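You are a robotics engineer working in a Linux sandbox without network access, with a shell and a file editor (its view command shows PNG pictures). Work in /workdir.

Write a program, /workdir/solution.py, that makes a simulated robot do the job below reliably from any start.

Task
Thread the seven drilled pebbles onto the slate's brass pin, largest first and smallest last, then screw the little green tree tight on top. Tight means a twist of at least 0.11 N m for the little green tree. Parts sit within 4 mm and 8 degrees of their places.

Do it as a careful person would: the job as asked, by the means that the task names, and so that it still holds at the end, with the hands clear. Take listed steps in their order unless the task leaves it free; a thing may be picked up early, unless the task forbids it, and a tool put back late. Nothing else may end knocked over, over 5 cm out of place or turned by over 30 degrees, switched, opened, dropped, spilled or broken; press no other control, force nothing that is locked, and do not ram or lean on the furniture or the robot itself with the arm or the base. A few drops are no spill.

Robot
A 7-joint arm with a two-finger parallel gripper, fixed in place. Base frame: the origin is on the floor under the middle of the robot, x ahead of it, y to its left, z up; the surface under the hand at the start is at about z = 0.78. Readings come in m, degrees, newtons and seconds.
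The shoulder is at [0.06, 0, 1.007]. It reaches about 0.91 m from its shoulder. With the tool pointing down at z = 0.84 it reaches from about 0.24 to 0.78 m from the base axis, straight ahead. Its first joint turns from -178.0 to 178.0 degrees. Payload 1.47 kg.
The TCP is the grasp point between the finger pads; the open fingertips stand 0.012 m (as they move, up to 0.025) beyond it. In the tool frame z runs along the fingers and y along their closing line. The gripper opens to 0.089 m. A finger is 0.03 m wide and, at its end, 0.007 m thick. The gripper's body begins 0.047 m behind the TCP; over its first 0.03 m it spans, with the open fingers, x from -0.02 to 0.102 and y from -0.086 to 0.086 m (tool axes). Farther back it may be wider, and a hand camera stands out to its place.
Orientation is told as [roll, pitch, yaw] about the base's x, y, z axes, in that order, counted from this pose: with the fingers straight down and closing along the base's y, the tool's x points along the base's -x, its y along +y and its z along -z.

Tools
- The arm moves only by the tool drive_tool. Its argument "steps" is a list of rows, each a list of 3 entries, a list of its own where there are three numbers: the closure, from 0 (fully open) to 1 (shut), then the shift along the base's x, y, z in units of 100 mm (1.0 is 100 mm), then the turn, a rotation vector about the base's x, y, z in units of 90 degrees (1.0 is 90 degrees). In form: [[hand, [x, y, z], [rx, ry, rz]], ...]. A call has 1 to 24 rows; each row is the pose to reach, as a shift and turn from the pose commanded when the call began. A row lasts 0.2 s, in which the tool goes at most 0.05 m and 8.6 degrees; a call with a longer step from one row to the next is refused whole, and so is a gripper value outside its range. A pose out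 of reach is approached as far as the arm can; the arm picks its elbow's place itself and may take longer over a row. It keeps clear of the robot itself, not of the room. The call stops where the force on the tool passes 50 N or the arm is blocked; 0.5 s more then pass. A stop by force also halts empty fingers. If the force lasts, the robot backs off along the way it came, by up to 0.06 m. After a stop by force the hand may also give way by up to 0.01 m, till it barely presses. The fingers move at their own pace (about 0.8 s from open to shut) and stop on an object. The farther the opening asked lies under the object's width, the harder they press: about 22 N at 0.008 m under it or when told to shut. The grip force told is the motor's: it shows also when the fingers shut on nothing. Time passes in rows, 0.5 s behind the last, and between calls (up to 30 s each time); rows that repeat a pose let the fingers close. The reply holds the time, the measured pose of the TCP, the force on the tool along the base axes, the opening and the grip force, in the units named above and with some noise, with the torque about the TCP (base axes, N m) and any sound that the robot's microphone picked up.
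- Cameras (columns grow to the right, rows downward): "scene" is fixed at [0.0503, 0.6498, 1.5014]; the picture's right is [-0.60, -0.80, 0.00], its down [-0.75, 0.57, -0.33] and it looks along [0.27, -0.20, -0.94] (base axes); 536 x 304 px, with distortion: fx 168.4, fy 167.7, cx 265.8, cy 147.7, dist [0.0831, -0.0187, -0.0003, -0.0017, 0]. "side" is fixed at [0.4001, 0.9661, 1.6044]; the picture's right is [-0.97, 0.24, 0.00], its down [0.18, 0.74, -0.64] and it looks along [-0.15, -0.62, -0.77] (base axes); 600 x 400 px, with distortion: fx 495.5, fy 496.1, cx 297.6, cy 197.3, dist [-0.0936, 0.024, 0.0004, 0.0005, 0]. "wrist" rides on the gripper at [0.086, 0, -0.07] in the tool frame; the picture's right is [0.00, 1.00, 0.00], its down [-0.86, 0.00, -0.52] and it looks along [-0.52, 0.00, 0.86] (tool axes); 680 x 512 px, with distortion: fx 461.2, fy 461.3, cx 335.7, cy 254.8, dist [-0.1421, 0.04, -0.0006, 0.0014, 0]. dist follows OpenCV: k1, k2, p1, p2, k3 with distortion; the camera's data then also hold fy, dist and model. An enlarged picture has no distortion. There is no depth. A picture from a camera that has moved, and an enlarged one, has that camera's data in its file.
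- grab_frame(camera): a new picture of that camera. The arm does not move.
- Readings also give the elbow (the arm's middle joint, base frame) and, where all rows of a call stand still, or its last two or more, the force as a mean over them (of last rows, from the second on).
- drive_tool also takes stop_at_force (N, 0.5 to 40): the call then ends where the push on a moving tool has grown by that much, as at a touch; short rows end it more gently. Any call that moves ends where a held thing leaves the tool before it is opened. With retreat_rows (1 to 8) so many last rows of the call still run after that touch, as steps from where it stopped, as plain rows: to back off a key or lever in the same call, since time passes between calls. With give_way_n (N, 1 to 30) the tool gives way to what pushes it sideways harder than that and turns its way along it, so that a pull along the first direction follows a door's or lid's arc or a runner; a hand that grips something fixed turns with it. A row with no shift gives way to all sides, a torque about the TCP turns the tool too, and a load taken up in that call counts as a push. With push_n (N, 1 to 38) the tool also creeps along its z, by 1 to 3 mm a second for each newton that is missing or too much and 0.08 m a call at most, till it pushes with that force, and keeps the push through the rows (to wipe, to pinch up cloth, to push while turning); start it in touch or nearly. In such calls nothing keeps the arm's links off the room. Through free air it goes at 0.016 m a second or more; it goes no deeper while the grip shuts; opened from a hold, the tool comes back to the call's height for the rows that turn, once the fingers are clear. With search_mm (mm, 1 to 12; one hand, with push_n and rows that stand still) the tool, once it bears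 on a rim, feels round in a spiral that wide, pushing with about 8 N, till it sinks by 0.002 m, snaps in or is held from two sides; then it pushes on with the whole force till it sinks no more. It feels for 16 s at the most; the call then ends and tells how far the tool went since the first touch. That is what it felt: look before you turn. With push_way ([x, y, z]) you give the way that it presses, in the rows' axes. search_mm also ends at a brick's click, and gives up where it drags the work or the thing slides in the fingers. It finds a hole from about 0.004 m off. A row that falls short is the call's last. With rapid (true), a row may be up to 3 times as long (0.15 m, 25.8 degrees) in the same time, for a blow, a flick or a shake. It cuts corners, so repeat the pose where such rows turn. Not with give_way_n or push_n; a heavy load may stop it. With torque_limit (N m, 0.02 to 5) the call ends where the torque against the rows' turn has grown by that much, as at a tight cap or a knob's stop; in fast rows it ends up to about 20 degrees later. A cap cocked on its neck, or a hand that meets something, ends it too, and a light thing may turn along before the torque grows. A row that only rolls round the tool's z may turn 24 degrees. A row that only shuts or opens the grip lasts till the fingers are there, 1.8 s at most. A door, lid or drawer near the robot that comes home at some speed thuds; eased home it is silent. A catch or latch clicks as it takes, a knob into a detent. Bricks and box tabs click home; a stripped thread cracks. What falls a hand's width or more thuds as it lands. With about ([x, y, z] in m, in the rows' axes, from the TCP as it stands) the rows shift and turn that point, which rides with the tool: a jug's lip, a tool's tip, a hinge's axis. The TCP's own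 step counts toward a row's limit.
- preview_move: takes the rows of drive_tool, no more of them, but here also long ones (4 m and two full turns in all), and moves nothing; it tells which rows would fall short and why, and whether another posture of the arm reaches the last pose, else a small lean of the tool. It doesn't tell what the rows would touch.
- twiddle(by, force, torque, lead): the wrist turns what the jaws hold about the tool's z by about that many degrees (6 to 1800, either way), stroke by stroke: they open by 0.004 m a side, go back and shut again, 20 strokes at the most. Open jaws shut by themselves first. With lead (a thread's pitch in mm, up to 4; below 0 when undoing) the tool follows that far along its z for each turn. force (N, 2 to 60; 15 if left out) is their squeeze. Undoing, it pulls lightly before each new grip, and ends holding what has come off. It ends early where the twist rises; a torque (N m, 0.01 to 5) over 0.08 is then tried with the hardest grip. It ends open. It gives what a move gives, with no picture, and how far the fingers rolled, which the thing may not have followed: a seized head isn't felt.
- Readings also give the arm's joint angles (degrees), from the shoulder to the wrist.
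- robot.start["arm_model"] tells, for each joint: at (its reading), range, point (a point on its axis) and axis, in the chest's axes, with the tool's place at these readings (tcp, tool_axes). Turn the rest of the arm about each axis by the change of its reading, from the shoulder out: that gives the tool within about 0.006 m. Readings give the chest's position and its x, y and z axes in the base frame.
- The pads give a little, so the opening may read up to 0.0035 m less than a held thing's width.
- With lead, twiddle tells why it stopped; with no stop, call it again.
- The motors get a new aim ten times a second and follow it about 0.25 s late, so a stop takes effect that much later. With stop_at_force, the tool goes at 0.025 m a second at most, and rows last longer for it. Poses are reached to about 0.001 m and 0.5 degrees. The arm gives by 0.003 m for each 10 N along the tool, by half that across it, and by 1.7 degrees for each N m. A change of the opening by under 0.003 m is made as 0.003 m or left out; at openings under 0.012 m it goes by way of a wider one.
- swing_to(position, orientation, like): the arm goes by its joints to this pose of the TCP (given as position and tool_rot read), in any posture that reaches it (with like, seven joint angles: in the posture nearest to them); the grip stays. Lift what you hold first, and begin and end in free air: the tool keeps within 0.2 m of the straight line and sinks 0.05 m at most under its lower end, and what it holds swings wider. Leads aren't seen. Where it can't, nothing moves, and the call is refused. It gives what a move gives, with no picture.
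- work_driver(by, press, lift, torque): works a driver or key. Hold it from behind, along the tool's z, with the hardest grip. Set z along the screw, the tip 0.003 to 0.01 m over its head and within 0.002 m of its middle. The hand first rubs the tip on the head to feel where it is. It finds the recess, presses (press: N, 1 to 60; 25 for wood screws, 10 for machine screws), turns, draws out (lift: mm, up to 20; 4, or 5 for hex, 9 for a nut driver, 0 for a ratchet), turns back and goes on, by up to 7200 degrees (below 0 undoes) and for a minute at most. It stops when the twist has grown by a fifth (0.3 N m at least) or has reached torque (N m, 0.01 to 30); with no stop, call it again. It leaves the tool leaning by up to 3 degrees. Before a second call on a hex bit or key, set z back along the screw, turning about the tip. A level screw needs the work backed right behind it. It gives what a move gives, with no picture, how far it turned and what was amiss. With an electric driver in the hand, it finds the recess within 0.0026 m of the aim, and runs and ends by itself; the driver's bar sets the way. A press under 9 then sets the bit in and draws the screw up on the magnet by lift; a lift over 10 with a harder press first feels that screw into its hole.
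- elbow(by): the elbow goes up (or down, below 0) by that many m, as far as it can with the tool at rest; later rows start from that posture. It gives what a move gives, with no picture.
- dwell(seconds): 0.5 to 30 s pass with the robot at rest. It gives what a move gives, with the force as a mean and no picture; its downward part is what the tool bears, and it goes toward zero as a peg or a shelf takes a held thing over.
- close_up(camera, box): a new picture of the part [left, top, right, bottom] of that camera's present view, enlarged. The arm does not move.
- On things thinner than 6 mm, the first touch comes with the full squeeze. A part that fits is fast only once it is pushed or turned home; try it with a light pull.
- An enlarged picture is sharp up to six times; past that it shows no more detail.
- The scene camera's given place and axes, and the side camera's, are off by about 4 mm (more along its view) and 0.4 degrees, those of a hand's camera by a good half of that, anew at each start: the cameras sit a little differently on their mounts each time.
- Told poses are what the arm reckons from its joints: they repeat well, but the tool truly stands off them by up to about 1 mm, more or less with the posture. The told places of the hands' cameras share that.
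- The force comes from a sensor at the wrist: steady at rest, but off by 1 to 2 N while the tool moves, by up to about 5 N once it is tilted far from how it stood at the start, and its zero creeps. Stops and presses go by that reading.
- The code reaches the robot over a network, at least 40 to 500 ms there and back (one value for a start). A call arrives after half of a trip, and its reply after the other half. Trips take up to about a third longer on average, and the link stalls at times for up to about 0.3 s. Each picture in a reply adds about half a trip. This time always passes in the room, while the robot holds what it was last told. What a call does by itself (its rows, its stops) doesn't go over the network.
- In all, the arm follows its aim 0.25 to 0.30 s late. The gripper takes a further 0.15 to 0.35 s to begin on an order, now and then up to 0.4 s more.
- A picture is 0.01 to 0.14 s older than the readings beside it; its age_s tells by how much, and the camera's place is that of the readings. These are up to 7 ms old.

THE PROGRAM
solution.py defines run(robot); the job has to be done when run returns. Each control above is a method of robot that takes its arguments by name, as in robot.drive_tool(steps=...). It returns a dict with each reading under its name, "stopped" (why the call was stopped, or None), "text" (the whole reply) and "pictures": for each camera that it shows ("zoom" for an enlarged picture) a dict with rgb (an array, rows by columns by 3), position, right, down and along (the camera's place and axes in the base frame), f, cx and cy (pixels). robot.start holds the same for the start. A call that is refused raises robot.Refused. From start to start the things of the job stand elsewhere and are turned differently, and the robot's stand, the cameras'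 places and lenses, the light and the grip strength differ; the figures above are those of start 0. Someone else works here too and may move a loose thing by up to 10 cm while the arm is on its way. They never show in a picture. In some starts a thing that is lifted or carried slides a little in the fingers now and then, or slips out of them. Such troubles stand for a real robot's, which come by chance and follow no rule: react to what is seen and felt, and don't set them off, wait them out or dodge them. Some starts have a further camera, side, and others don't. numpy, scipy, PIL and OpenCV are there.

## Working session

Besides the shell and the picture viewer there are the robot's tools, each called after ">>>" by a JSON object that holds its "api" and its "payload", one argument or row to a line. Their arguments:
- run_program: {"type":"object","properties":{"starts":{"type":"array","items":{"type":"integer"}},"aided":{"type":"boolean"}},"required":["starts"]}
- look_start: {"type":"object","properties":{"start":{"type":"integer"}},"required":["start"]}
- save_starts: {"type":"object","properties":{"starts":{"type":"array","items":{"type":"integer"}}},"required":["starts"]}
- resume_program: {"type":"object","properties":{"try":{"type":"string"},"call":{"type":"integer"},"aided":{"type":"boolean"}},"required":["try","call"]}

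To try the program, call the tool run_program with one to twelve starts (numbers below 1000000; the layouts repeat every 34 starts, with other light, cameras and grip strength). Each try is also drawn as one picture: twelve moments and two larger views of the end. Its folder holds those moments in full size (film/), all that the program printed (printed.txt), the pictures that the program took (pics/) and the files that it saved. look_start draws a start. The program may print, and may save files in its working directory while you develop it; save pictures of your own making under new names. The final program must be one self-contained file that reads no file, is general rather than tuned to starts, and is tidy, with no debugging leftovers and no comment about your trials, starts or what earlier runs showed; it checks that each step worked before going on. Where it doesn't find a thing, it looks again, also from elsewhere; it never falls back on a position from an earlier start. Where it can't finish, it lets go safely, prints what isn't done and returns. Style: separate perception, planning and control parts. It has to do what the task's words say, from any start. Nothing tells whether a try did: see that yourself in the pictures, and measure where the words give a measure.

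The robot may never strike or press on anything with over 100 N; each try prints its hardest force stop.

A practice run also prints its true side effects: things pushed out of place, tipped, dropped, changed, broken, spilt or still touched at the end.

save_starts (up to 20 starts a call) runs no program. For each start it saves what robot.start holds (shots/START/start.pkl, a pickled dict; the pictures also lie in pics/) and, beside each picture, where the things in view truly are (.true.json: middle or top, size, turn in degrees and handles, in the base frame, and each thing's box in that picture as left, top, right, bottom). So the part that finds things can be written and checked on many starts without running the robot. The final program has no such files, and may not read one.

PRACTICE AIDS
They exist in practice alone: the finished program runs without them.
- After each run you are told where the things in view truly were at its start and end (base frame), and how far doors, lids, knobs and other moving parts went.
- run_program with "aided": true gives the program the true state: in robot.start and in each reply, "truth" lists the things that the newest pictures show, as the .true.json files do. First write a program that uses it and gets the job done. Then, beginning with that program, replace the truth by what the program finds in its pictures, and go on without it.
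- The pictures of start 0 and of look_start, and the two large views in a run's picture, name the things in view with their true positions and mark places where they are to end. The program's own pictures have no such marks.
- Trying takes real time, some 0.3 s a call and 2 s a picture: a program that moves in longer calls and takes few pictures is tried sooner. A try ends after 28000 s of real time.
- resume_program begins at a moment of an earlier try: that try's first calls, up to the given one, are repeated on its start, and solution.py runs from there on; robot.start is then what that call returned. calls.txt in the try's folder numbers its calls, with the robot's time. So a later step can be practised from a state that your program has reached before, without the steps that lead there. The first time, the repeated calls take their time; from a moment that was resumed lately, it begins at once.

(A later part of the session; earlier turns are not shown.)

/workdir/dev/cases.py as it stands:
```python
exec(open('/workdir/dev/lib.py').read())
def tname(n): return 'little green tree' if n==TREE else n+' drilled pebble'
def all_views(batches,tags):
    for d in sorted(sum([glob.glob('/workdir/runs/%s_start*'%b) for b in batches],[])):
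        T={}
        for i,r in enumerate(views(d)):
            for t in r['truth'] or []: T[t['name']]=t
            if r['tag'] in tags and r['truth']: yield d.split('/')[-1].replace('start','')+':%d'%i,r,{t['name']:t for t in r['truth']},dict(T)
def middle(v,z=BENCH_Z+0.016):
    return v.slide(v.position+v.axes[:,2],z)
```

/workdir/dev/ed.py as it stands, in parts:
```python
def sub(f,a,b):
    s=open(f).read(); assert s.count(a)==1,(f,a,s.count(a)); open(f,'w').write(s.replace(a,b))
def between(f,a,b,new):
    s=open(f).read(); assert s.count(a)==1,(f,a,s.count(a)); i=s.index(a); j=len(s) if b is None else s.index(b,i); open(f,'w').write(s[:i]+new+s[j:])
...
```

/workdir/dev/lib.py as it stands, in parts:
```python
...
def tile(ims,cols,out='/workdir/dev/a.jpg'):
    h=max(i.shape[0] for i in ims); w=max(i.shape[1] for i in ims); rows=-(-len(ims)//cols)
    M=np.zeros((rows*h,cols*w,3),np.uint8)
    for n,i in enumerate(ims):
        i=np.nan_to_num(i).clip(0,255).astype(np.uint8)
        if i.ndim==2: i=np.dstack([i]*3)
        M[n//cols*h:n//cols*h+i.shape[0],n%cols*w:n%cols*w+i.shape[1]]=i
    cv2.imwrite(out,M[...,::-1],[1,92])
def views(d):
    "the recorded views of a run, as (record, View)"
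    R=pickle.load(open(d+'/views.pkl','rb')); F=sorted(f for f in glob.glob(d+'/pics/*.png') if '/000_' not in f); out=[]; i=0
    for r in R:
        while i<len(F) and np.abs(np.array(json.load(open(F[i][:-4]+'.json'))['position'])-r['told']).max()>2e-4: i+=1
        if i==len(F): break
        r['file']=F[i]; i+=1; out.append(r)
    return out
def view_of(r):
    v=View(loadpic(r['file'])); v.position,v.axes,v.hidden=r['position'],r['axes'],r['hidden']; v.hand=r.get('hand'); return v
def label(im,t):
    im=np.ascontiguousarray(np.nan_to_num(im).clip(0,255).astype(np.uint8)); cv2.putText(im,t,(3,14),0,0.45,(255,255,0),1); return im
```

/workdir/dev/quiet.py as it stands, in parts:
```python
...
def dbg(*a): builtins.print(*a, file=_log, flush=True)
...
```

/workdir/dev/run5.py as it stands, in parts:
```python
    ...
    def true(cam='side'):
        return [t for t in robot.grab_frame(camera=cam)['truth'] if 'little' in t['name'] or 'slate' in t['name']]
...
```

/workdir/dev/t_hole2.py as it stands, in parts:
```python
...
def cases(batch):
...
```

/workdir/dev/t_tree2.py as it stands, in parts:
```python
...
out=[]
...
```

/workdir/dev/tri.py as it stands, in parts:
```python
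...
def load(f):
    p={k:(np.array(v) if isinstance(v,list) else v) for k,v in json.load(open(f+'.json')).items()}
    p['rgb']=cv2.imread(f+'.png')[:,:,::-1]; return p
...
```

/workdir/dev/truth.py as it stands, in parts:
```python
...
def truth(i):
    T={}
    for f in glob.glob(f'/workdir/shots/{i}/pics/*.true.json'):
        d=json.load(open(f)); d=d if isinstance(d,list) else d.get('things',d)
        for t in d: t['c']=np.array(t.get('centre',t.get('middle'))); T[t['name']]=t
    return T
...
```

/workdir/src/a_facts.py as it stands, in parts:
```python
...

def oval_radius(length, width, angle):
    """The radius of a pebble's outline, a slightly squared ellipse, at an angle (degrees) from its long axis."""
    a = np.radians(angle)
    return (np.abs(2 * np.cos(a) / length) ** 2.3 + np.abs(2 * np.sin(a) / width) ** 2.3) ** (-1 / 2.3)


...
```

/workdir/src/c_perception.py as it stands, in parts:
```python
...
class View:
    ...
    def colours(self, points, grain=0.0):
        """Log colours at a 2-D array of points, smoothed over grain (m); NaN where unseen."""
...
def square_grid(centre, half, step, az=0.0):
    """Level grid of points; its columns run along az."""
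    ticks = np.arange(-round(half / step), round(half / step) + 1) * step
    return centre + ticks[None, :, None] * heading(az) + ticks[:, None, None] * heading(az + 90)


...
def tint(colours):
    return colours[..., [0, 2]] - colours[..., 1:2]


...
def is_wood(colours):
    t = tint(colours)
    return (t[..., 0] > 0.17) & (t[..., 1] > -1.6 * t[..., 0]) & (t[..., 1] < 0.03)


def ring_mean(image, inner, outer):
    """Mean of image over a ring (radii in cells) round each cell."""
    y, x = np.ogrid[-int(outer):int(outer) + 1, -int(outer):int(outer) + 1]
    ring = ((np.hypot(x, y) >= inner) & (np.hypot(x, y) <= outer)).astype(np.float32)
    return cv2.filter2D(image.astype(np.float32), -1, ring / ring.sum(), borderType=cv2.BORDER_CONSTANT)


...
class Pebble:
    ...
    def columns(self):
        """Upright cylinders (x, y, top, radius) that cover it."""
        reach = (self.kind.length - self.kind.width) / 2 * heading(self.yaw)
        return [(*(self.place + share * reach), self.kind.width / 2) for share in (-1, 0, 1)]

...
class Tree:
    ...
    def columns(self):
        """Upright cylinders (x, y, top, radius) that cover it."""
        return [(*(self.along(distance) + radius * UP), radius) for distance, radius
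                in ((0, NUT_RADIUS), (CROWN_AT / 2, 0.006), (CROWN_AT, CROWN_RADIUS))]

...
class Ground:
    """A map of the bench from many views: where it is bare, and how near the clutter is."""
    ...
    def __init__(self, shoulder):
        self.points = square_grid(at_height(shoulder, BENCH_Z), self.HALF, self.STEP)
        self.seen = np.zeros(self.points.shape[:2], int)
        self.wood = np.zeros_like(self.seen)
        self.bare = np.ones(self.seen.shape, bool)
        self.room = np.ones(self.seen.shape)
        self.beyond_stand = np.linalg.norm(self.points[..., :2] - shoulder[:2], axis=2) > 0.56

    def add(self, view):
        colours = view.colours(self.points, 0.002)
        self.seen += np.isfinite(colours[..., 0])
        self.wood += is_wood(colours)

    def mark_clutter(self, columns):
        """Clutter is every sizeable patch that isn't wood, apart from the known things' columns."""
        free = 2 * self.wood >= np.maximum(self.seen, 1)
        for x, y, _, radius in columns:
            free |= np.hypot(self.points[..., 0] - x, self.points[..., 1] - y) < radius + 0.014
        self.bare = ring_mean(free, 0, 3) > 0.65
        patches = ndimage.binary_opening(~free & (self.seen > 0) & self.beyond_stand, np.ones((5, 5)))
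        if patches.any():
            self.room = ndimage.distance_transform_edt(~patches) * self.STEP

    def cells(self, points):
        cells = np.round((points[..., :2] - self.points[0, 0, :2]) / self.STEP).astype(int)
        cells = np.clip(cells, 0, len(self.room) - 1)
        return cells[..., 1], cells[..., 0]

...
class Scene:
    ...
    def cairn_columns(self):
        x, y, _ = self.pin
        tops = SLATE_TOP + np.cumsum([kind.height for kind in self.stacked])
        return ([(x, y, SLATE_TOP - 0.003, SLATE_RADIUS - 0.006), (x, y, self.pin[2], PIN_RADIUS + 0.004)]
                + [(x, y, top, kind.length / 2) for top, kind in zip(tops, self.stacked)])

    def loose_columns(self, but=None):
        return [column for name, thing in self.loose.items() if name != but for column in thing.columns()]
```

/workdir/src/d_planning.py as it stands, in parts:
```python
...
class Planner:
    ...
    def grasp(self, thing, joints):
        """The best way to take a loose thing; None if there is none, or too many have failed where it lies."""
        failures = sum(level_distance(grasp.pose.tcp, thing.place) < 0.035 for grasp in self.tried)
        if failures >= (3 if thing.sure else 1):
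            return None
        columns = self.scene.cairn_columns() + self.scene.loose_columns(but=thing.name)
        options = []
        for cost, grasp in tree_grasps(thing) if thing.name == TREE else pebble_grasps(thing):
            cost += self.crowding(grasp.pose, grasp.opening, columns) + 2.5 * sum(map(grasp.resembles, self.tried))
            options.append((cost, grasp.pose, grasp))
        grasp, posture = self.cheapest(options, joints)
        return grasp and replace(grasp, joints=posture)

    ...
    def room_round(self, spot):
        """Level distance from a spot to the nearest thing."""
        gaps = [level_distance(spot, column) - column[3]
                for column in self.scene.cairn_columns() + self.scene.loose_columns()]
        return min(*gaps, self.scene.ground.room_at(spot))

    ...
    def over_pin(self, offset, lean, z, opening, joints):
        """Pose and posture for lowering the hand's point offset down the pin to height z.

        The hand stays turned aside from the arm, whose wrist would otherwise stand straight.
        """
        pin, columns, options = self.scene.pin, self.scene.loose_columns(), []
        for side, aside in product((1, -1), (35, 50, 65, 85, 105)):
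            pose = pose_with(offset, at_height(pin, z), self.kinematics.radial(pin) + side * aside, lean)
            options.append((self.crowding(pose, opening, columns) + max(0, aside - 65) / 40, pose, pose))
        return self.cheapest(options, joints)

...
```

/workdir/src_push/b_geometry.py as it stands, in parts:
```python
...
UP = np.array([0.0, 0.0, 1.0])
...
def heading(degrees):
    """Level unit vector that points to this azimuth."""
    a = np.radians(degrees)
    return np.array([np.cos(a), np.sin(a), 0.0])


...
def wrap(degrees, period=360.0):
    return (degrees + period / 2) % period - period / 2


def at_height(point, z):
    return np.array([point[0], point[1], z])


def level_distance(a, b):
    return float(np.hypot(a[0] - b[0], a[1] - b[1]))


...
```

View /workdir/dev/a.jpg

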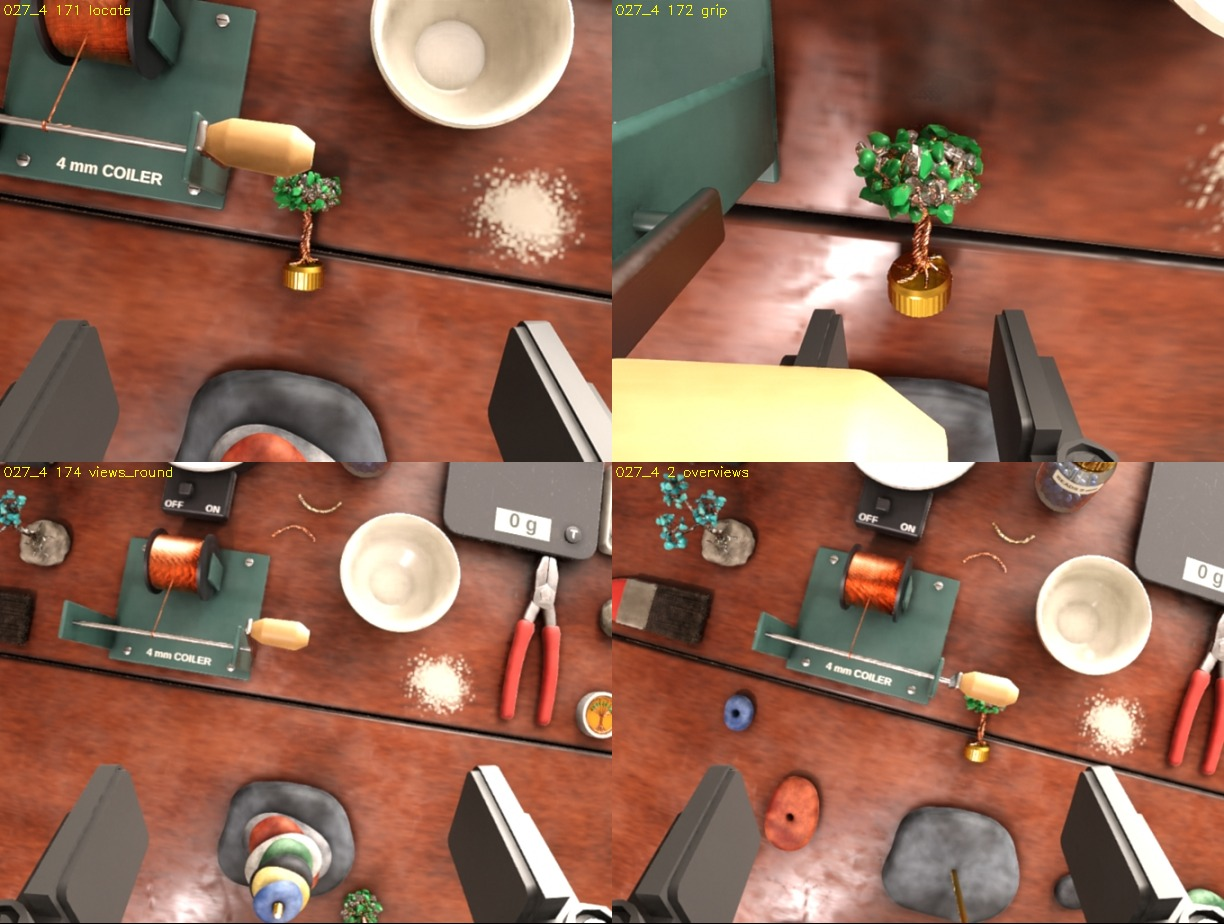

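```bash
cd /workdir; cat dev/data.py dev/truth.py | head -60; python3 - <<'E'
import json,glob,numpy as np
for s in range(34):
    T={}
    for f in sorted(glob.glob('shots/%d/pics/*.true.json'%s)):
        d=json.load(open(f))
        for t in (d if isinstance(d,list) else d.get('things',d)): T[t['name']]=t
    c=T.get('coiler crank')
    print(s,[n for n in T if 'pebble' not in n and 'slate' not in n and 'tree' not in n], c)
E
```

```text
import pickle,glob,json,os,re,numpy as np,cv2
from truth import truth,start
def loadpic(f):
    d=json.load(open(f[:-4]+'.json')); p={k:(np.array(v) if isinstance(v,list) else v) for k,v in d.items()}
    p['rgb']=cv2.imread(f)[...,::-1].copy(); return p
def runs(pat='01[78]'):
    for d in sorted(glob.glob(f'/workdir/runs/{pat}_start*')):
        yield d,int(d.split('start')[-1])
def pics(d,kind):
    return [f for f in sorted(glob.glob(f'{d}/pics/*_{kind}.png')) if '/000_' not in f]
import pickle,json,glob,numpy as np
def truth(i):
    T={}
    for f in glob.glob(f'/workdir/shots/{i}/pics/*.true.json'):
        d=json.load(open(f)); d=d if isinstance(d,list) else d.get('things',d)
        for t in d: t['c']=np.array(t.get('centre',t.get('middle'))); T[t['name']]=t
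    return T
def start(i): return pickle.load(open(f'/workdir/shots/{i}/start.pkl','rb'))
0 ['pliers'] None
1 [] None
2 ['coiler crank', 'coiler reel'] {'name': 'coiler crank', 'centre': [0.384, 0.613, 0.899], 'handles': [[0.4, 0.598, 0.91]], 'moves': 'turns', 'axis': [0.71, -0.71, 0.0], 'pivot': [0.322, 0.675, 0.865], 'now': 0.0, 'shut_open': [0.0, 360.0], 'box': [402, 347, 589, 507]}
3 [] None
4 [] None
5 [] None
6 [] None
7 ['coiler crank'] {'name': 'coiler crank', 'centre': [0.419, 0.649, 0.899], 'handles': [[0.435, 0.633, 0.91]], 'moves': 'turns', 'axis': [0.71, -0.71, 0.0], 'pivot': [0.357, 0.711, 0.865], 'now': 0.0, 'shut_open': [0.0, 360.0]}
8 [] None
9 ['coiler crank'] {'name': 'coiler crank', 'centre': [0.454, 0.684, 0.899], 'handles': [[0.47, 0.668, 0.91]], 'moves': 'turns', 'axis': [0.71, -0.71, 0.0], 'pivot': [0.392, 0.746, 0.865], 'now': 0.0, 'shut_open': [0.0, 360.0], 'box': [619, 372, 691, 479]}
10 [] None
11 ['coiler crank'] {'name': 'coiler crank', 'centre': [0.49, 0.578, 0.899], 'handles': [[0.505, 0.562, 0.91]], 'moves': 'turns', 'axis': [0.71, -0.71, 0.0], 'pivot': [0.428, 0.64, 0.865], 'now': 0.0, 'shut_open': [0.0, 360.0], 'box': [595, 351, 692, 412]}
12 [] None
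13 ['coiler crank', 'coiler reel'] {'name': 'coiler crank', 'centre': [0.454, 0.543, 0.899], 'handles': [[0.47, 0.527, 0.91]], 'moves': 'turns', 'axis': [0.71, -0.71, 0.0], 'pivot': [0.392, 0.605, 0.865], 'now': 0.0, 'shut_open': [0.0, 360.0], 'box': [614, 329, 692, 447]}
14 [] None
15 [] None
16 ['coiler crank'] {'name': 'coiler crank', 'centre': [0.454, 0.684, 0.899], 'handles': [[0.47, 0.668, 0.91]], 'moves': 'turns', 'axis': [0.71, -0.71, 0.0], 'pivot': [0.392, 0.746, 0.865], 'now': 0.0, 'shut_open': [0.0, 360.0], 'box': [670, 329, 692, 406]}
17 ['coiler crank'] {'name': 'coiler crank', 'centre': [0.419, 0.649, 0.899], 'handles': [[0.435, 0.633, 0.91]], 'moves': 'turns', 'axis': [0.71, -0.71, 0.0], 'pivot': [0.357, 0.711, 0.865], 'now': 0.0, 'shut_open': [0.0, 360.0], 'box': [590, 320, 693, 386]}
18 ['coiler crank', 'bead dish', 'coiler reel'] {'name': 'coiler crank', 'centre': [0.384, 0.613, 0.899], 'handles': [[0.399, 0.598, 0.91]], 'moves': 'turns', 'axis': [0.71, -0.71, 0.0], 'pivot': [0.321, 0.675, 0.865], 'now': 0.0, 'shut_open': [0.0, 360.0], 'box': [536, 107, 693, 281]}
19 [] None
20 [] None
21 ['coiler crank', 'pliers'] {'name': 'coiler crank', 'centre': [0.419, 0.578, 0.899], 'handles': [[0.435, 0.562, 0.91]], 'moves': 'turns', 'axis': [0.71, -0.71, 0.0], 'pivot': [0.357, 0.64, 0.865], 'now': 0.0, 'shut_open': [0.0, 360.0]}
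22 ['coiler crank'] {'name': 'coiler crank', 'centre': [0.454, 0.543, 0.899], 'handles': [[0.47, 0.527, 0.91]], 'moves': 'turns', 'axis': [0.71, -0.71, 0.0], 'pivot': [0.392, 0.605, 0.865], 'now': 0.0, 'shut_open': [0.0, 360.0], 'box': [482, 233, 661, 401]}
23 [] None
24 ['coiler crank'] {'name': 'coiler crank', 'centre': [0.49, 0.648, 0.899], 'handles': [[0.506, 0.633, 0.91]], 'moves': 'turns', 'axis': [0.71, -0.71, 0.0], 'pivot': [0.428, 0.711, 0.865], 'now': 0.0, 'shut_open': [0.0, 360.0], 'box': [517, 408, 686, 527]}
25 [] None
26 ['coiler crank'] {'name': 'coiler crank', 'centre': [0.454, 0.684, 0.899], 'handles': [[0.47, 0.668, 0.91]], 'moves': 'turns', 'axis': [0.71, -0.71, 0.0], 'pivot': [0.392, 0.746, 0.865], 'now': 0.0, 'shut_open': [0.0, 360.0], 'box': [678, 264, 693, 344]}
27 ['coiler crank', 'coiler reel'] {'name': 'coiler crank', 'centre': [0.49, 0.578, 0.899], 'handles': [[0.505, 0.562, 0.91]], 'moves': 'turns', 'axis': [0.71, -0.71, 0.0], 'pivot': [0.428, 0.64, 0.865], 'now': 0.0, 'shut_open': [0.0, 360.0], 'box': [490, 252, 689, 437]}
28 ['coiler crank'] {'name': 'coiler crank', 'centre': [0.384, 0.684, 0.899], 'handles': [[0.4, 0.668, 0.91]], 'moves': 'turns', 'axis': [0.71, -0.71, 0.0], 'pivot': [0.322, 0.746, 0.865], 'now': 0.0, 'shut_open': [0.0, 360.0], 'box': [583, 292, 693, 366]}
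29 [] None
30 [] None
31 [] None
32 ['coiler crank', 'bead dish', 'pliers', 'coiler reel', 'twisted copper offcut'] {'name': 'coiler crank', 'centre': [0.348, 0.649, 0.899], 'handles': [[0.364, 0.633, 0.91]], 'moves': 'turns', 'axis': [0.71, -0.71, 0.0], 'pivot': [0.286, 0.711, 0.865], 'now': 0.0, 'shut_open': [0.0, 360.0], 'box': [658, 244, 693, 342]}
33 ['coiler crank'] {'name': 'coiler crank', 'centre': [0.49, 0.719, 0.899], 'handles': [[0.505, 0.704, 0.91]], 'moves': 'turns', 'axis': [0.71, -0.71, 0.0], 'pivot': [0.427, 0.782, 0.865], 'now': 0.0, 'shut_open': [0.0, 360.0], 'box': [625, 292, 693, 390]}
```

```bash
cd /workdir; cat > dev/t_layers.py <<'E'
exec(open('/workdir/dev/cases.py').read())
def surveys():
    seen={}
    for d in sorted(glob.glob('/workdir/runs/0[12][0-9]_start*'))[::-1]:
        s=int(d.split('start')[-1])
        if s in seen or not os.path.exists(d+'/views.pkl'): continue
        try: R=views(d)
        except Exception as e: continue
        V=[]
        for r in R:
            if r['tag']!='overviews': break
            V.append(r)
        if len(V)>=4: seen[s]=(d,V,R)
    return seen
if __name__=='__main__':
    S=surveys()
    for s in sorted(S):
        d,V,R=S[s]; T=truth(s%34); cr=T.get('coiler crank')
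        for r in R:
            for t in r['truth'] or []:
                if t['name']=='coiler crank' and cr is None: cr=t
        h=np.array(cr['handles'][0]) if cr else None
        near=sorted((round(level_distance(t['c'],h),3),n.split()[0]) for n,t in T.items() if 'pebble' in n or 'tree' in n or 'slate' in n)[:2] if cr else None
        print(s,d[-12:],len(V),h,near)
E
python3 dev/t_layers.py
```

```text
0 s/025_start0 6 [0.435 0.633 0.91 ] [(0.134, 'slate'), (0.195, 'green')]
1 s/022_start1 6 [0.399 0.668 0.91 ] [(0.13, 'slate'), (0.149, 'little')]
2 s/022_start2 4 [0.4   0.598 0.91 ] [(0.183, 'slate'), (0.185, 'black')]
3 s/022_start3 4 [0.505 0.704 0.91 ] [(0.149, 'slate'), (0.218, 'yellow')]
4 s/027_start4 6 [0.47  0.598 0.91 ] [(0.034, 'little'), (0.177, 'slate')]
5 s/025_start5 4 [0.611 0.598 0.91 ] [(0.203, 'slate'), (0.217, 'red')]
7 s/022_start7 8 [0.435 0.633 0.91 ] [(0.075, 'black'), (0.157, 'red')]
9 s/022_start9 8 [0.47  0.668 0.91 ] [(0.098, 'slate'), (0.216, 'red')]
10 /025_start10 8 [0.576 0.633 0.91 ] [(0.139, 'slate'), (0.248, 'little')]
11 /021_start11 4 [0.505 0.562 0.91 ] [(0.071, 'grey'), (0.152, 'blue')]
12 /027_start12 4 [0.47  0.598 0.91 ] [(0.076, 'slate'), (0.199, 'blue')]
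13 /022_start13 8 [0.47  0.527 0.91 ] [(0.105, 'black'), (0.149, 'blue')]
14 /025_start14 6 [0.4   0.598 0.91 ] [(0.081, 'black'), (0.137, 'blue')]
17 /022_start17 4 [0.435 0.633 0.91 ] [(0.087, 'green'), (0.161, 'red')]
20 /027_start20 6 [0.47  0.668 0.91 ] [(0.127, 'red'), (0.16, 'slate')]
21 /025_start21 6 [0.435 0.562 0.91 ] [(0.144, 'yellow'), (0.186, 'slate')]
24 /022_start24 8 [0.506 0.633 0.91 ] [(0.1, 'slate'), (0.249, 'black')]
25 /022_start25 4 [0.541 0.598 0.91 ] [(0.082, 'little'), (0.171, 'red')]
26 /022_start26 4 [0.47  0.668 0.91 ] [(0.107, 'slate'), (0.22, 'green')]
28 /025_start28 6 [0.4   0.668 0.91 ] [(0.182, 'slate'), (0.195, 'black')]
32 /022_start32 6 [0.364 0.633 0.91 ] [(0.08, 'little'), (0.184, 'slate')]
```

```bash
cd /workdir; cat > dev/t_layers2.py <<'E'
exec(open('/workdir/dev/t_layers.py').read().split("if __name__")[0])
S=surveys(); ims=[]
for s in [int(a) for a in sys.argv[1:]]:
    d,V,R=S[s]; T=truth(s%34); cr=T.get('coiler crank')
    for r in R:
        for t in r['truth'] or []:
            if t['name']=='coiler crank' and cr is None: cr=t
    h=np.array(cr['handles'][0]); VV=[view_of(r) for r in V]
    for z in (0.78,0.85,0.88,0.91,0.94):
        G=square_grid(np.array([h[0]-0.03,h[1]-0.03,z]),0.36,0.005)
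        C=[v.colours(G,0.002) for v in VV]
        seen=np.sum([np.isfinite(k[...,0]) for k in C],0); wood=np.sum([is_wood(k) for k in C],0)
        top=np.nan_to_num(np.exp(np.nanmedian(C,axis=0))-8)
        if z>0.79:
            top*=0.6
            top[(seen>0)&(2*wood<seen)]=[0,120,120]
            top[(seen>1)&(wood==0)]=[0,255,255]
            top[(seen==1)&(wood==0)]=[0,0,255]
        top=cv2.resize(top,None,fx=2,fy=2,interpolation=0)
        c=((h[:2]-G[0,0,:2])/0.0025).astype(int)
        top=np.ascontiguousarray(top.clip(0,255).astype(np.uint8)); cv2.circle(top,tuple(map(int,c)),3,(255,0,0),-1)
        ims.append(label(top,'%d z%.2f n%d'%(s,z,len(V))))
tile(ims,5)
E
python3 dev/t_layers2.py 4 7 11 25 32 2>&1 | grep -v Warn | tail -3
```

```text
  top=np.nan_to_num(np.exp(np.nanmedian(C,axis=0))-8)
```

View /workdir/dev/a.jpg

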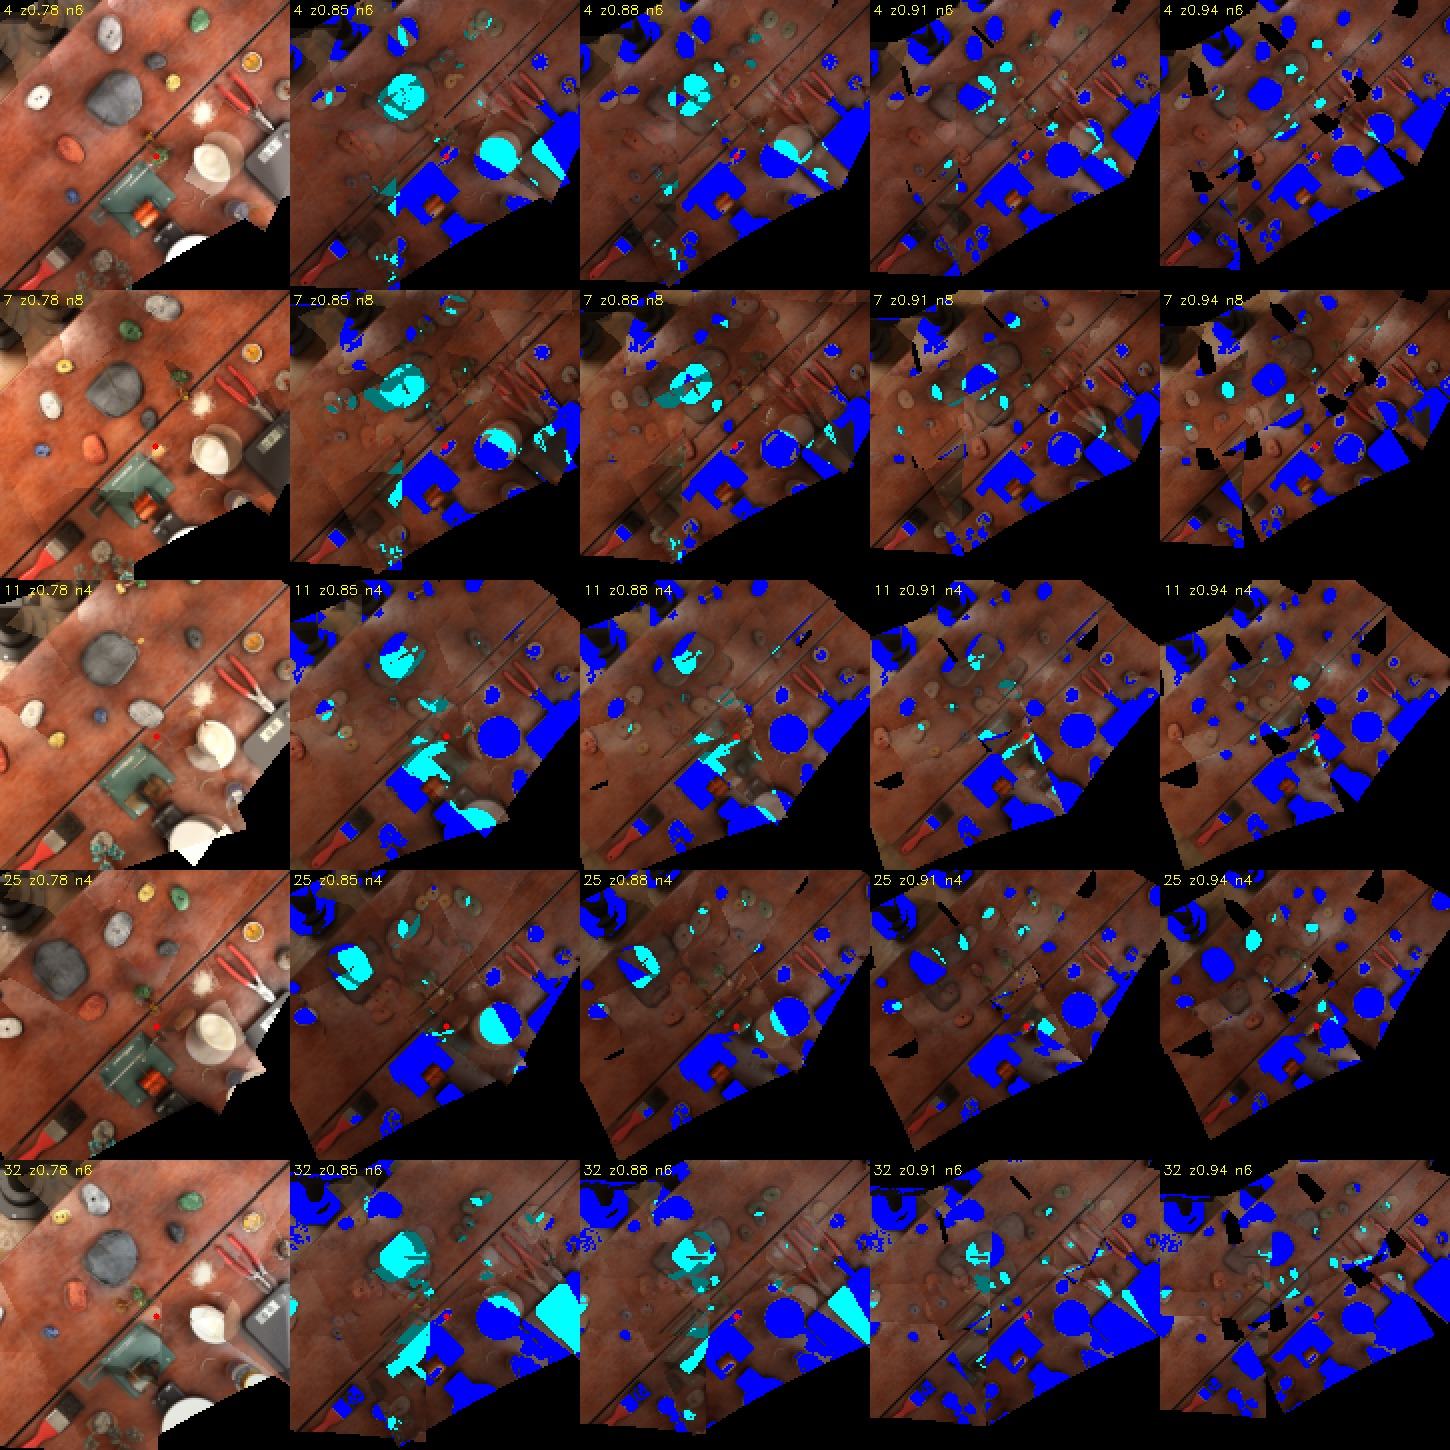

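```bash
cd /workdir; cat > dev/t_coil4.py <<'E'
exec(open('/workdir/dev/t_layers.py').read().split("if __name__")[0])
import warnings; warnings.simplefilter('ignore')
S=surveys(); ims=[]; H={}
for s in sorted(S):
    d,V,R=S[s]; T=truth(s%34); cr=T.get('coiler crank')
    for r in R:
        for t in r['truth'] or []:
            if t['name']=='coiler crank' and cr is None: cr=t
    h=np.array(cr['handles'][0]); VV=[view_of(r) for r in V]; H[s]=h
    G=square_grid(at_height(h,0.785)+0.10*heading(135)+0.04*heading(45),0.15,0.0015,-45)
    C=[v.colours(G,0.001) for v in VV]
    m=np.nanmedian(C,axis=0); top=np.nan_to_num(np.exp(m)-8)
    t=tint(m); 
    print(s,np.nanmedian(t[70:90,75:130].reshape(-1,2),axis=0),np.nanpercentile(t[70:90,75:130,0],[10,90]),np.nanmedian(m[70:90,75:130,1]))
    top=np.ascontiguousarray(top.clip(0,255).astype(np.uint8))
    for k in range(0,201,20): top[k,::4]=255; top[::4,k]=255
    ims.append(label(top,'%d'%s))
tile(ims,7)
pickle.dump(H,open('/workdir/dev/handles.pkl','wb'))
E
python3 dev/t_coil4.py
```

```text
0 [-0.183 -0.11 ] [-0.213 -0.152] 5.056082
1 [-0.167 -0.111] [-0.204 -0.045] 4.9871225
2 [-0.16  -0.074] [-0.192 -0.122] 4.7300787
3 [-0.153 -0.071] [-0.186 -0.132] 4.7600455
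4 [-0.16  -0.095] [-0.184 -0.014] 4.8932233
5 [-0.158 -0.064] [-0.193 -0.131] 4.7919054
7 [-0.124 -0.167] [-0.147 -0.042] 5.007353
9 [-0.194 -0.061] [-0.227  0.038] 4.8872476
10 [-0.21  -0.137] [-0.244 -0.111] 4.473406
11 [-0.136 -0.168] [-0.198 -0.049] 4.8997917
12 [-0.11  -0.115] [-0.165 -0.05 ] 4.834559
13 [-0.211 -0.126] [-0.242 -0.184] 4.8153515
14 [-0.155 -0.069] [-0.211  0.037] 4.91794
17 [-0.179 -0.158] [-0.212 -0.121] 4.764271
20 [-0.019 -0.181] [-0.089  0.207] 4.534385
21 [-0.203 -0.031] [-0.221 -0.121] 4.745083
24 [-0.105 -0.116] [-0.146  0.034] 4.7789145
25 [-0.165 -0.156] [-0.194  0.034] 4.57879
26 [-0.151 -0.129] [-0.179  0.033] 4.6339006
28 [-0.195 -0.099] [-0.231 -0.132] 4.9241467
32 [-0.183 -0.075] [-0.24  -0.144] 4.95599
```

View /workdir/dev/a.jpg

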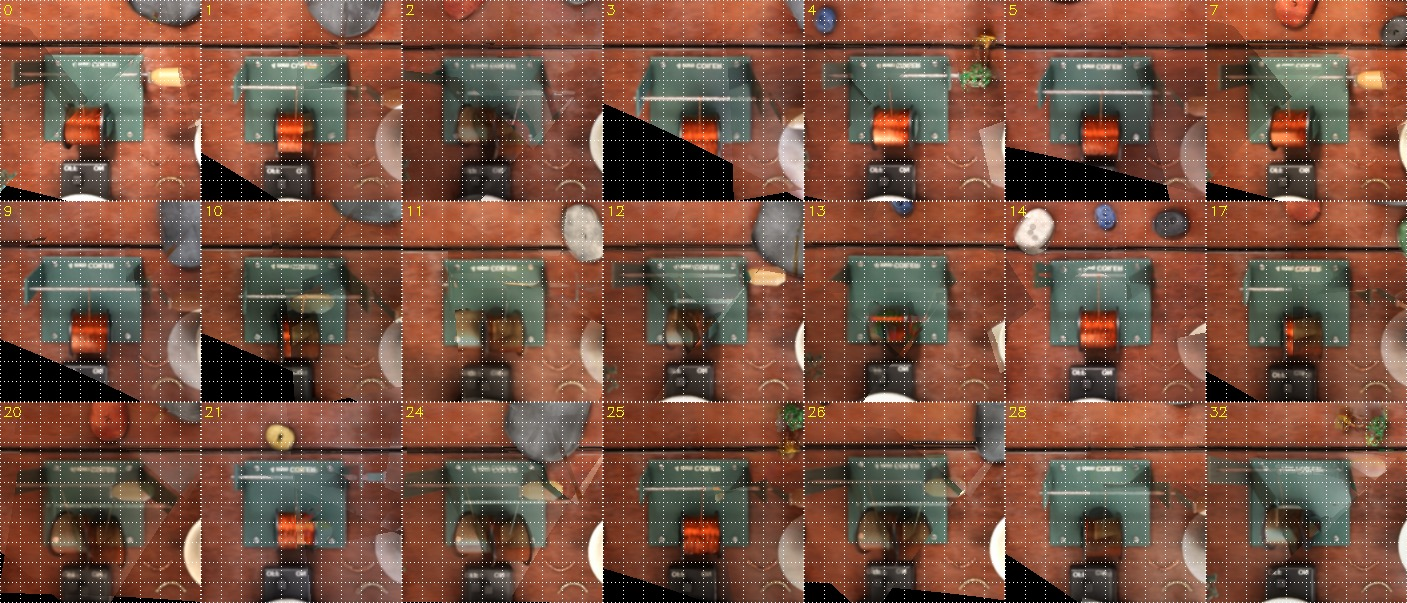

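```bash
cd /workdir; cat > dev/t_coil5.py <<'E'
exec(open('/workdir/dev/t_layers.py').read().split("if __name__")[0])
import warnings,time; warnings.simplefilter('ignore')
S=surveys(); H=pickle.load(open('/workdir/dev/handles.pkl','rb'))
def is_enamel(colours):
    t = tint(colours)
    return (t[..., 0] < -0.05) & (np.abs(t[..., 1] + 0.1) < 0.15)
for s in sorted(S):
    d,V,R=S[s]; h=H[s]; VV=[view_of(r) for r in V]
    g=Ground(np.array([0.06,0,1.007])); en=np.zeros(g.seen.shape)
    for v in VV:
        g.add(v); en+=is_enamel(v.colours(g.points+0.005*UP,0.002))
    t0=time.time()
    share=(en/np.maximum(g.seen,1)).astype(np.float32); out=[]
    offsets=square_grid(np.zeros(3),0.13,g.STEP)
    for az in range(0,360,5):
        along,back=np.abs(offsets@heading(az)),offsets@heading(az+90)
        plate=(along<0.075)&(np.abs(back)<0.065)&((along>0.035)|(back<0.01))
        rim=~plate&(along<0.095)&(np.abs(back)<0.085)
        fit=cv2.filter2D(share,-1,(plate/plate.sum()-rim/rim.sum()).astype(np.float32))
        cell=np.unravel_index(fit.argmax(),fit.shape); out.append((fit[cell],az,g.points[cell]))
    out.sort(key=lambda o:-o[0]); f,az,p=out[0]
    other=max(o[0] for o in out if abs(wrap(o[1]-az))>25)
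    far=max(o[0] for o in out if level_distance(o[2],p)>0.1) if any(level_distance(o[2],p)>0.1 for o in out) else 0
    e=p+0.110*heading(az)-0.038*heading(az+90)-h
    print(s,'fit %.2f other %.2f far %.2f az %d'%(f,other,far,az),'err along %.0f back %.0f'%(1000*e@heading(-45),1000*e@heading(45)),'%.2fs'%(time.time()-t0))
E
python3 dev/t_coil5.py
```

```text
0 fit 0.71 other 0.55 far 0.00 az 315 err along -5 back -1 0.86s
1 fit 0.72 other 0.54 far 0.00 az 315 err along -0 back 3 0.55s
2 fit 0.51 other 0.42 far 0.00 az 315 err along -8 back 2 0.54s
3 fit 0.66 other 0.48 far 0.00 az 315 err along 3 back 5 0.54s
4 fit 0.69 other 0.50 far 0.00 az 315 err along -1 back 2 0.54s
5 fit 0.68 other 0.47 far 0.00 az 315 err along 2 back 5 0.54s
7 fit 0.57 other 0.47 far 0.00 az 315 err along -5 back -1 0.49s
9 fit 0.72 other 0.50 far 0.00 az 315 err along -1 back 2 0.43s
10 fit 0.66 other 0.50 far 0.00 az 315 err along -2 back 2 0.40s
11 fit 0.61 other 0.46 far 0.00 az 315 err along -5 back 7 0.40s
12 fit 0.64 other 0.45 far 0.00 az 315 err along -1 back 2 0.39s
13 fit 0.69 other 0.47 far 0.00 az 315 err along 2 back -1 0.55s
14 fit 0.76 other 0.49 far 0.00 az 315 err along 3 back 6 0.70s
17 fit 0.67 other 0.59 far 0.00 az 315 err along -5 back 6 0.55s
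20 fit 0.27 other 0.25 far 0.00 az 315 err along -5 back 6 0.55s
21 fit 0.75 other 0.52 far 0.00 az 315 err along 2 back 7 0.56s
24 fit 0.39 other 0.30 far 0.00 az 315 err along -2 back 2 0.55s
25 fit 0.73 other 0.50 far 0.00 az 315 err along 2 back 5 0.56s
26 fit 0.58 other 0.41 far 0.00 az 315 err along 3 back -1 0.58s
28 fit 0.69 other 0.58 far 0.00 az 315 err along 3 back 6 0.53s
32 fit 0.65 other 0.47 far 0.00 az 315 err along -0 back 3 0.53s
```

```bash
cd /workdir; python3 - <<'E'
s=open('dev/t_coil5.py').read()
s=s.replace("return (t[..., 0] < -0.05) & (np.abs(t[..., 1] + 0.1) < 0.15)","return np.nan_to_num(np.clip((0.2 - t[..., 0]) / 0.3, 0, 1))")
s=s.replace("cell=np.unravel_index(fit.argmax(),fit.shape); out.append((fit[cell],az,g.points[cell]))","""cell=np.unravel_index(fit.argmax(),fit.shape); out.append((fit[cell],az,g.points[cell]))
        fit[np.linalg.norm(g.points[...,:2]-(h+0.11*heading(135)+0.038*heading(45))[:2],axis=2)<0.1]=0
        cell=np.unravel_index(fit.argmax(),fit.shape); out.append((fit[cell],az,g.points[cell]))""")
s=s.replace("    print(s,","    fp=[o for o in out if level_distance(o[2],p)>0.1][0][2]\n    print(s,fp[:2],'slate %.2f'%level_distance(fp,truth(s)['slate cairn base']['c']),")
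open('dev/t_coil5.py','w').write(s)
E
python3 dev/t_coil5.py
```

```text
0 [0.325 0.525] slate 0.02 fit 0.75 other 0.54 far 0.26 az 315 err along -5 back -1 1.14s
1 [0.71  0.675] slate 0.43 fit 0.77 other 0.54 far 0.29 az 315 err along -0 back 3 0.95s
2 [0.27  0.475] slate 0.02 fit 0.61 other 0.45 far 0.30 az 315 err along -1 back 2 0.95s
3 [0.485 0.545] slate 0.01 fit 0.71 other 0.52 far 0.31 az 315 err along 7 back 2 0.94s
4 [0.36  0.445] slate 0.01 fit 0.76 other 0.51 far 0.27 az 315 err along -1 back 2 0.95s
5 [0.49  0.775] slate 0.36 fit 0.73 other 0.50 far 0.28 az 315 err along 2 back 5 0.93s
7 [0.305 0.81 ] slate 0.32 fit 0.72 other 0.53 far 0.23 az 315 err along -5 back -1 0.94s
9 [0.435 0.585] slate 0.02 fit 0.77 other 0.50 far 0.34 az 315 err along -5 back -1 0.98s
10 [0.48 0.52] slate 0.01 fit 0.71 other 0.54 far 0.38 az 315 err along -2 back 2 1.10s
11 [0.585 0.78 ] slate 0.46 fit 0.67 other 0.49 far 0.29 az 315 err along -2 back 3 1.14s
12 [0.795 0.595] slate 0.35 fit 0.70 other 0.48 far 0.32 az 315 err along -1 back 2 0.84s
13 [0.565 0.8  ] slate 0.49 fit 0.74 other 0.51 far 0.36 az 315 err along 2 back -1 0.74s
14 [0.485 0.805] slate 0.41 fit 0.81 other 0.50 far 0.31 az 315 err along 3 back 6 0.73s
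17 [0.395 0.495] slate 0.05 fit 0.72 other 0.61 far 0.30 az 315 err along -5 back 6 0.70s
20 [0.96 0.16] slate 0.68 fit 0.48 other 0.34 far 0.19 az 315 err along -1 back 2 1.01s
21 [0.455 0.375] slate 0.00 fit 0.77 other 0.52 far 0.36 az 315 err along -2 back 3 0.96s
24 [0.67  0.655] slate 0.26 fit 0.53 other 0.39 far 0.25 az 315 err along -2 back 2 0.97s
25 [0.285 0.45 ] slate 0.01 fit 0.77 other 0.51 far 0.28 az 315 err along 2 back 5 0.96s
26 [0.805 0.575] slate 0.35 fit 0.63 other 0.46 far 0.33 az 315 err along 3 back -1 0.96s
28 [0.28 0.53] slate 0.02 fit 0.71 other 0.60 far 0.32 az 315 err along -1 back 2 0.98s
32 [0.24 0.48] slate 0.01 fit 0.68 other 0.50 far 0.37 az 315 err along -0 back 3 0.97s
```

```bash
cd /workdir; cp -r src src_027; cat > /tmp/e1.py <<'E'
exec(open('/workdir/dev/ed.py').read())
sub(P,'''def ring_mean(image, inner, outer):''','''def greenness(colours):
    """From 0 for wood to 1 for green paint."""
    return np.nan_to_num(np.clip((0.2 - tint(colours)[..., 0]) / 0.3, 0, 1))


def ring_mean(image, inner, outer):''')
sub(P,'''        self.wood = np.zeros_like(self.seen)
''','''        self.wood = np.zeros_like(self.seen)
        self.green = np.zeros(self.seen.shape, np.float32)
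''')
sub(P,'''        self.room = np.ones(self.seen.shape)
''','''        self.room = np.ones(self.seen.shape)
        self.fixtures = []          # upright cylinders (x, y, top, radius) over the tall clutter
''')
sub(P,'''        self.wood += is_wood(colours)
''','''        self.wood += is_wood(colours)
        self.green += greenness(colours)
''')
between(P,'''        free = 2 * self.wood''','''        self.bare = ring_mean''','''        known = np.zeros(self.seen.shape, bool)
        for x, y, _, radius in columns:
            known |= np.hypot(self.points[..., 0] - x, self.points[..., 1] - y) < radius + 0.014
        free = known | (2 * self.wood >= np.maximum(self.seen, 1))
        self.fixtures = self.coiler_columns(np.where(known, 0, self.green / np.maximum(self.seen, 1)))
''')
sub(P,'''    def cells(self, points):''','''    def coiler_columns(self, green):
        """Columns over the wire coiler, found by its green plate, whose back the spool hides; none if it isn't seen."""
        offsets, matches = square_grid(np.zeros(3), 0.13, self.STEP), []
        for az in range(0, 360, 5):
            along, back = np.abs(offsets @ heading(az)), offsets @ heading(az + 90)
            plate = (along < 0.075) & (np.abs(back) < 0.065) & ((along > 0.035) | (back < 0.01))
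            border = ~plate & (along < 0.095) & (np.abs(back) < 0.085)
            fit = cv2.filter2D(green, -1, plate / plate.sum() - border / border.sum())
            matches.append((fit.max(), az, np.unravel_index(fit.argmax(), fit.shape)))
        fit, az, cell = max(matches)
        dbg('   coiler %.2f' % fit, az, self.points[cell])
        return [(*(self.points[cell] + along * heading(az) + back * heading(az + 90) + height * UP), radius)
                for along, back, height, radius in COILER if fit > 0.4]

    def cells(self, points):''')
sub(P,'''    def loose_columns(self, but=None):
        return [column for name, thing in self.loose.items() if name != but for column in thing.columns()]''','''    def loose_columns(self, but=None):
        return [column for name, thing in self.loose.items() if name != but for column in thing.columns()]

    def obstacles(self, but=None):
        """Columns over all that the hand has to keep clear of."""
        return self.cairn_columns() + self.loose_columns(but) + self.ground.fixtures''')
sub(A,'''

def oval_radius''','''
# The wire coiler on the same bench, as columns (along its mandrel, toward its back, height, radius) counted from the
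# middle of its plate: the crank with its handle, which hangs out over the bench, then the mandrel and the spool.
COILER = ([(along, -0.041, 0.143, 0.016) for along in (0.085, 0.097, 0.11, 0.122)]
          + [(along, -0.041, 0.10, 0.02) for along in (-0.07, -0.035, 0, 0.035, 0.065)] + [(0, 0.03, 0.09, 0.04)])


def oval_radius''')
sub(D,'''        columns = self.scene.cairn_columns() + self.scene.loose_columns(but=thing.name)
''','''        columns = self.scene.obstacles(but=thing.name)
''')
s=open(D).read()
s=s.replace('''        gaps = [level_distance(spot, column) - column[3]
                for column in self.scene.cairn_columns() + self.scene.loose_columns()]
''','''        gaps = [level_distance(spot, column) - column[3] for column in self.scene.obstacles()]
''')
s=s.replace("self.scene.cairn_columns() + self.scene.loose_columns()","self.scene.obstacles()")
s=s.replace('''        pin, columns, options = self.scene.pin, self.scene.loose_columns(), []''','''        pin, columns, options = self.scene.pin, self.scene.loose_columns() + self.scene.ground.fixtures, []''')
open(D,'w').write(s)
E
python3 /tmp/e1.py; cat dev/ed.py; grep -n "obstacles\|fixtures" src/*.py; cat dev/t_plan.py; sed -n 1,30p dev/t_reach.py
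```

```text
def sub(f,a,b):
    s=open(f).read(); assert s.count(a)==1,(f,a,s.count(a)); open(f,'w').write(s.replace(a,b))
def between(f,a,b,new):
    s=open(f).read(); assert s.count(a)==1,(f,a,s.count(a)); i=s.index(a); j=len(s) if b is None else s.index(b,i); open(f,'w').write(s[:i]+new+s[j:])
A,G,P,D,C,J=['/workdir/src/'+n+'.py' for n in 'a_facts b_geometry c_perception d_planning e_control f_job'.split()]
src/c_perception.py:457:        self.fixtures = []          # upright cylinders (x, y, top, radius) over the tall clutter
src/c_perception.py:472:        self.fixtures = self.coiler_columns(np.where(known, 0, self.green / np.maximum(self.seen, 1)))
src/c_perception.py:577:    def obstacles(self, but=None):
src/c_perception.py:579:        return self.cairn_columns() + self.loose_columns(but) + self.ground.fixtures
src/d_planning.py:165:        columns = self.scene.obstacles(but=thing.name)
src/d_planning.py:180:        gaps = [level_distance(spot, column) - column[3] for column in self.scene.obstacles()]
src/d_planning.py:192:        columns = self.scene.obstacles()
src/d_planning.py:207:        pin, columns, options = self.scene.pin, self.scene.loose_columns() + self.scene.ground.fixtures, []
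src/d_planning.py:221:        columns = self.scene.obstacles()
exec(open('/workdir/dev/lib.py').read())
import time
def scene_of(i):
    s=start(i); T=truth(i); K=Kinematics(s); S=Scene(K.shoulder); S.pin=at_height(T['slate cairn base']['c'],PIN_TOP)
    for k in KINDS:
        t=T[k.name+' drilled pebble']; S.keep(k.name,Pebble(k,at_height(t['c'],BENCH_Z+k.height-0.001),t['yaw'],1))
    t=T['little green tree']; y=t['yaw']+180; S.keep(TREE,Tree(at_height(t['c']-0.027*heading(y),BENCH_Z+NUT_RADIUS+0.001),y,1))
    S.bench_places=[t.place for t in S.loose.values()]
    return s,K,S
if __name__=='__main__':
  for i in range(34):
    s,K,S=scene_of(i); P=Planner(K,S); q=np.array(s['joint angles']); out=[]; t0=time.time()
    for name,kind in [(k.name,k) for k in KINDS]+[(TREE,None)]:
        g=P.grasp(name,q); th=S.loose.pop(name)
        if g is None: out.append(name+':NONE'); continue
        txt='%s:%d/%d%s'%(name[:3],wrap(g.pose.az-K.radial(g.pose.tcp)),g.pose.lean,'L' if kind and g.width>kind.width+0.005 else '')
        if not g.fits_pin:
            p,qq=P.set_down(g,g.joints); txt+='FETCH' if p else 'NOSPOT'
        p,q=P.over_pin(np.array([-0.015,0,0.02]),49 if kind else g.pose.lean+80,S.level(),g.opening,g.joints)
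        w=P.route(g.joints,q,hand_spheres(0.04),S.top()+0.018,0.04)
        txt+='>%d(%s)'%(wrap(p.az-K.radial(S.pin)),w and len(w)); out.append(txt)
        if kind: S.stacked.append(kind)
    S.tree_on_pin=True; p,q=P.strokes(0.987,96)
    print(i,*out,'screw',p and p.lean,'%.1fs'%(time.time()-t0))
exec(open('/workdir/dev/lib.py').read())
import time
s=start(0); K=Kinematics(s); q=np.array(s['joint angles'])
for r in (0.28,0.32,0.36,0.40,0.45,0.55,0.65,0.72,0.76,0.79,0.82,0.85):
    S=Scene(K.shoulder); S.pin=at_height(K.shoulder+r*heading(50),PIN_TOP); P=Planner(K,S); out=[]
    for z,lean in ((SLATE_TOP,49),(0.908,49),(PIN_TOP-0.006,70),(PIN_TOP-0.006,60),(PIN_TOP-0.006,80)):
        p,qq=P.over_pin(np.array([-0.015,0,0.02]),lean,z,0.06,q)
        out.append('NONE' if p is None else '%d(%.1f)'%(wrap(p.az-50),K.strain(qq)))
    S.tree_on_pin=True; pl=P.strokes(0.985)
    looks=[bool(K.postures((lambda p:p.tcp)(pose_with(np.array([0.086,0,-0.07]),S.pin+h*UP,50+a,l)),50+a,l)) for a,l,h in ((0,31,.25),(45,20,.16),(45,49,.17),(-45,20,.19))]
    print(r,out,pl and (pl[0].lean,pl[2],np.round(pl[1])),looks)
```

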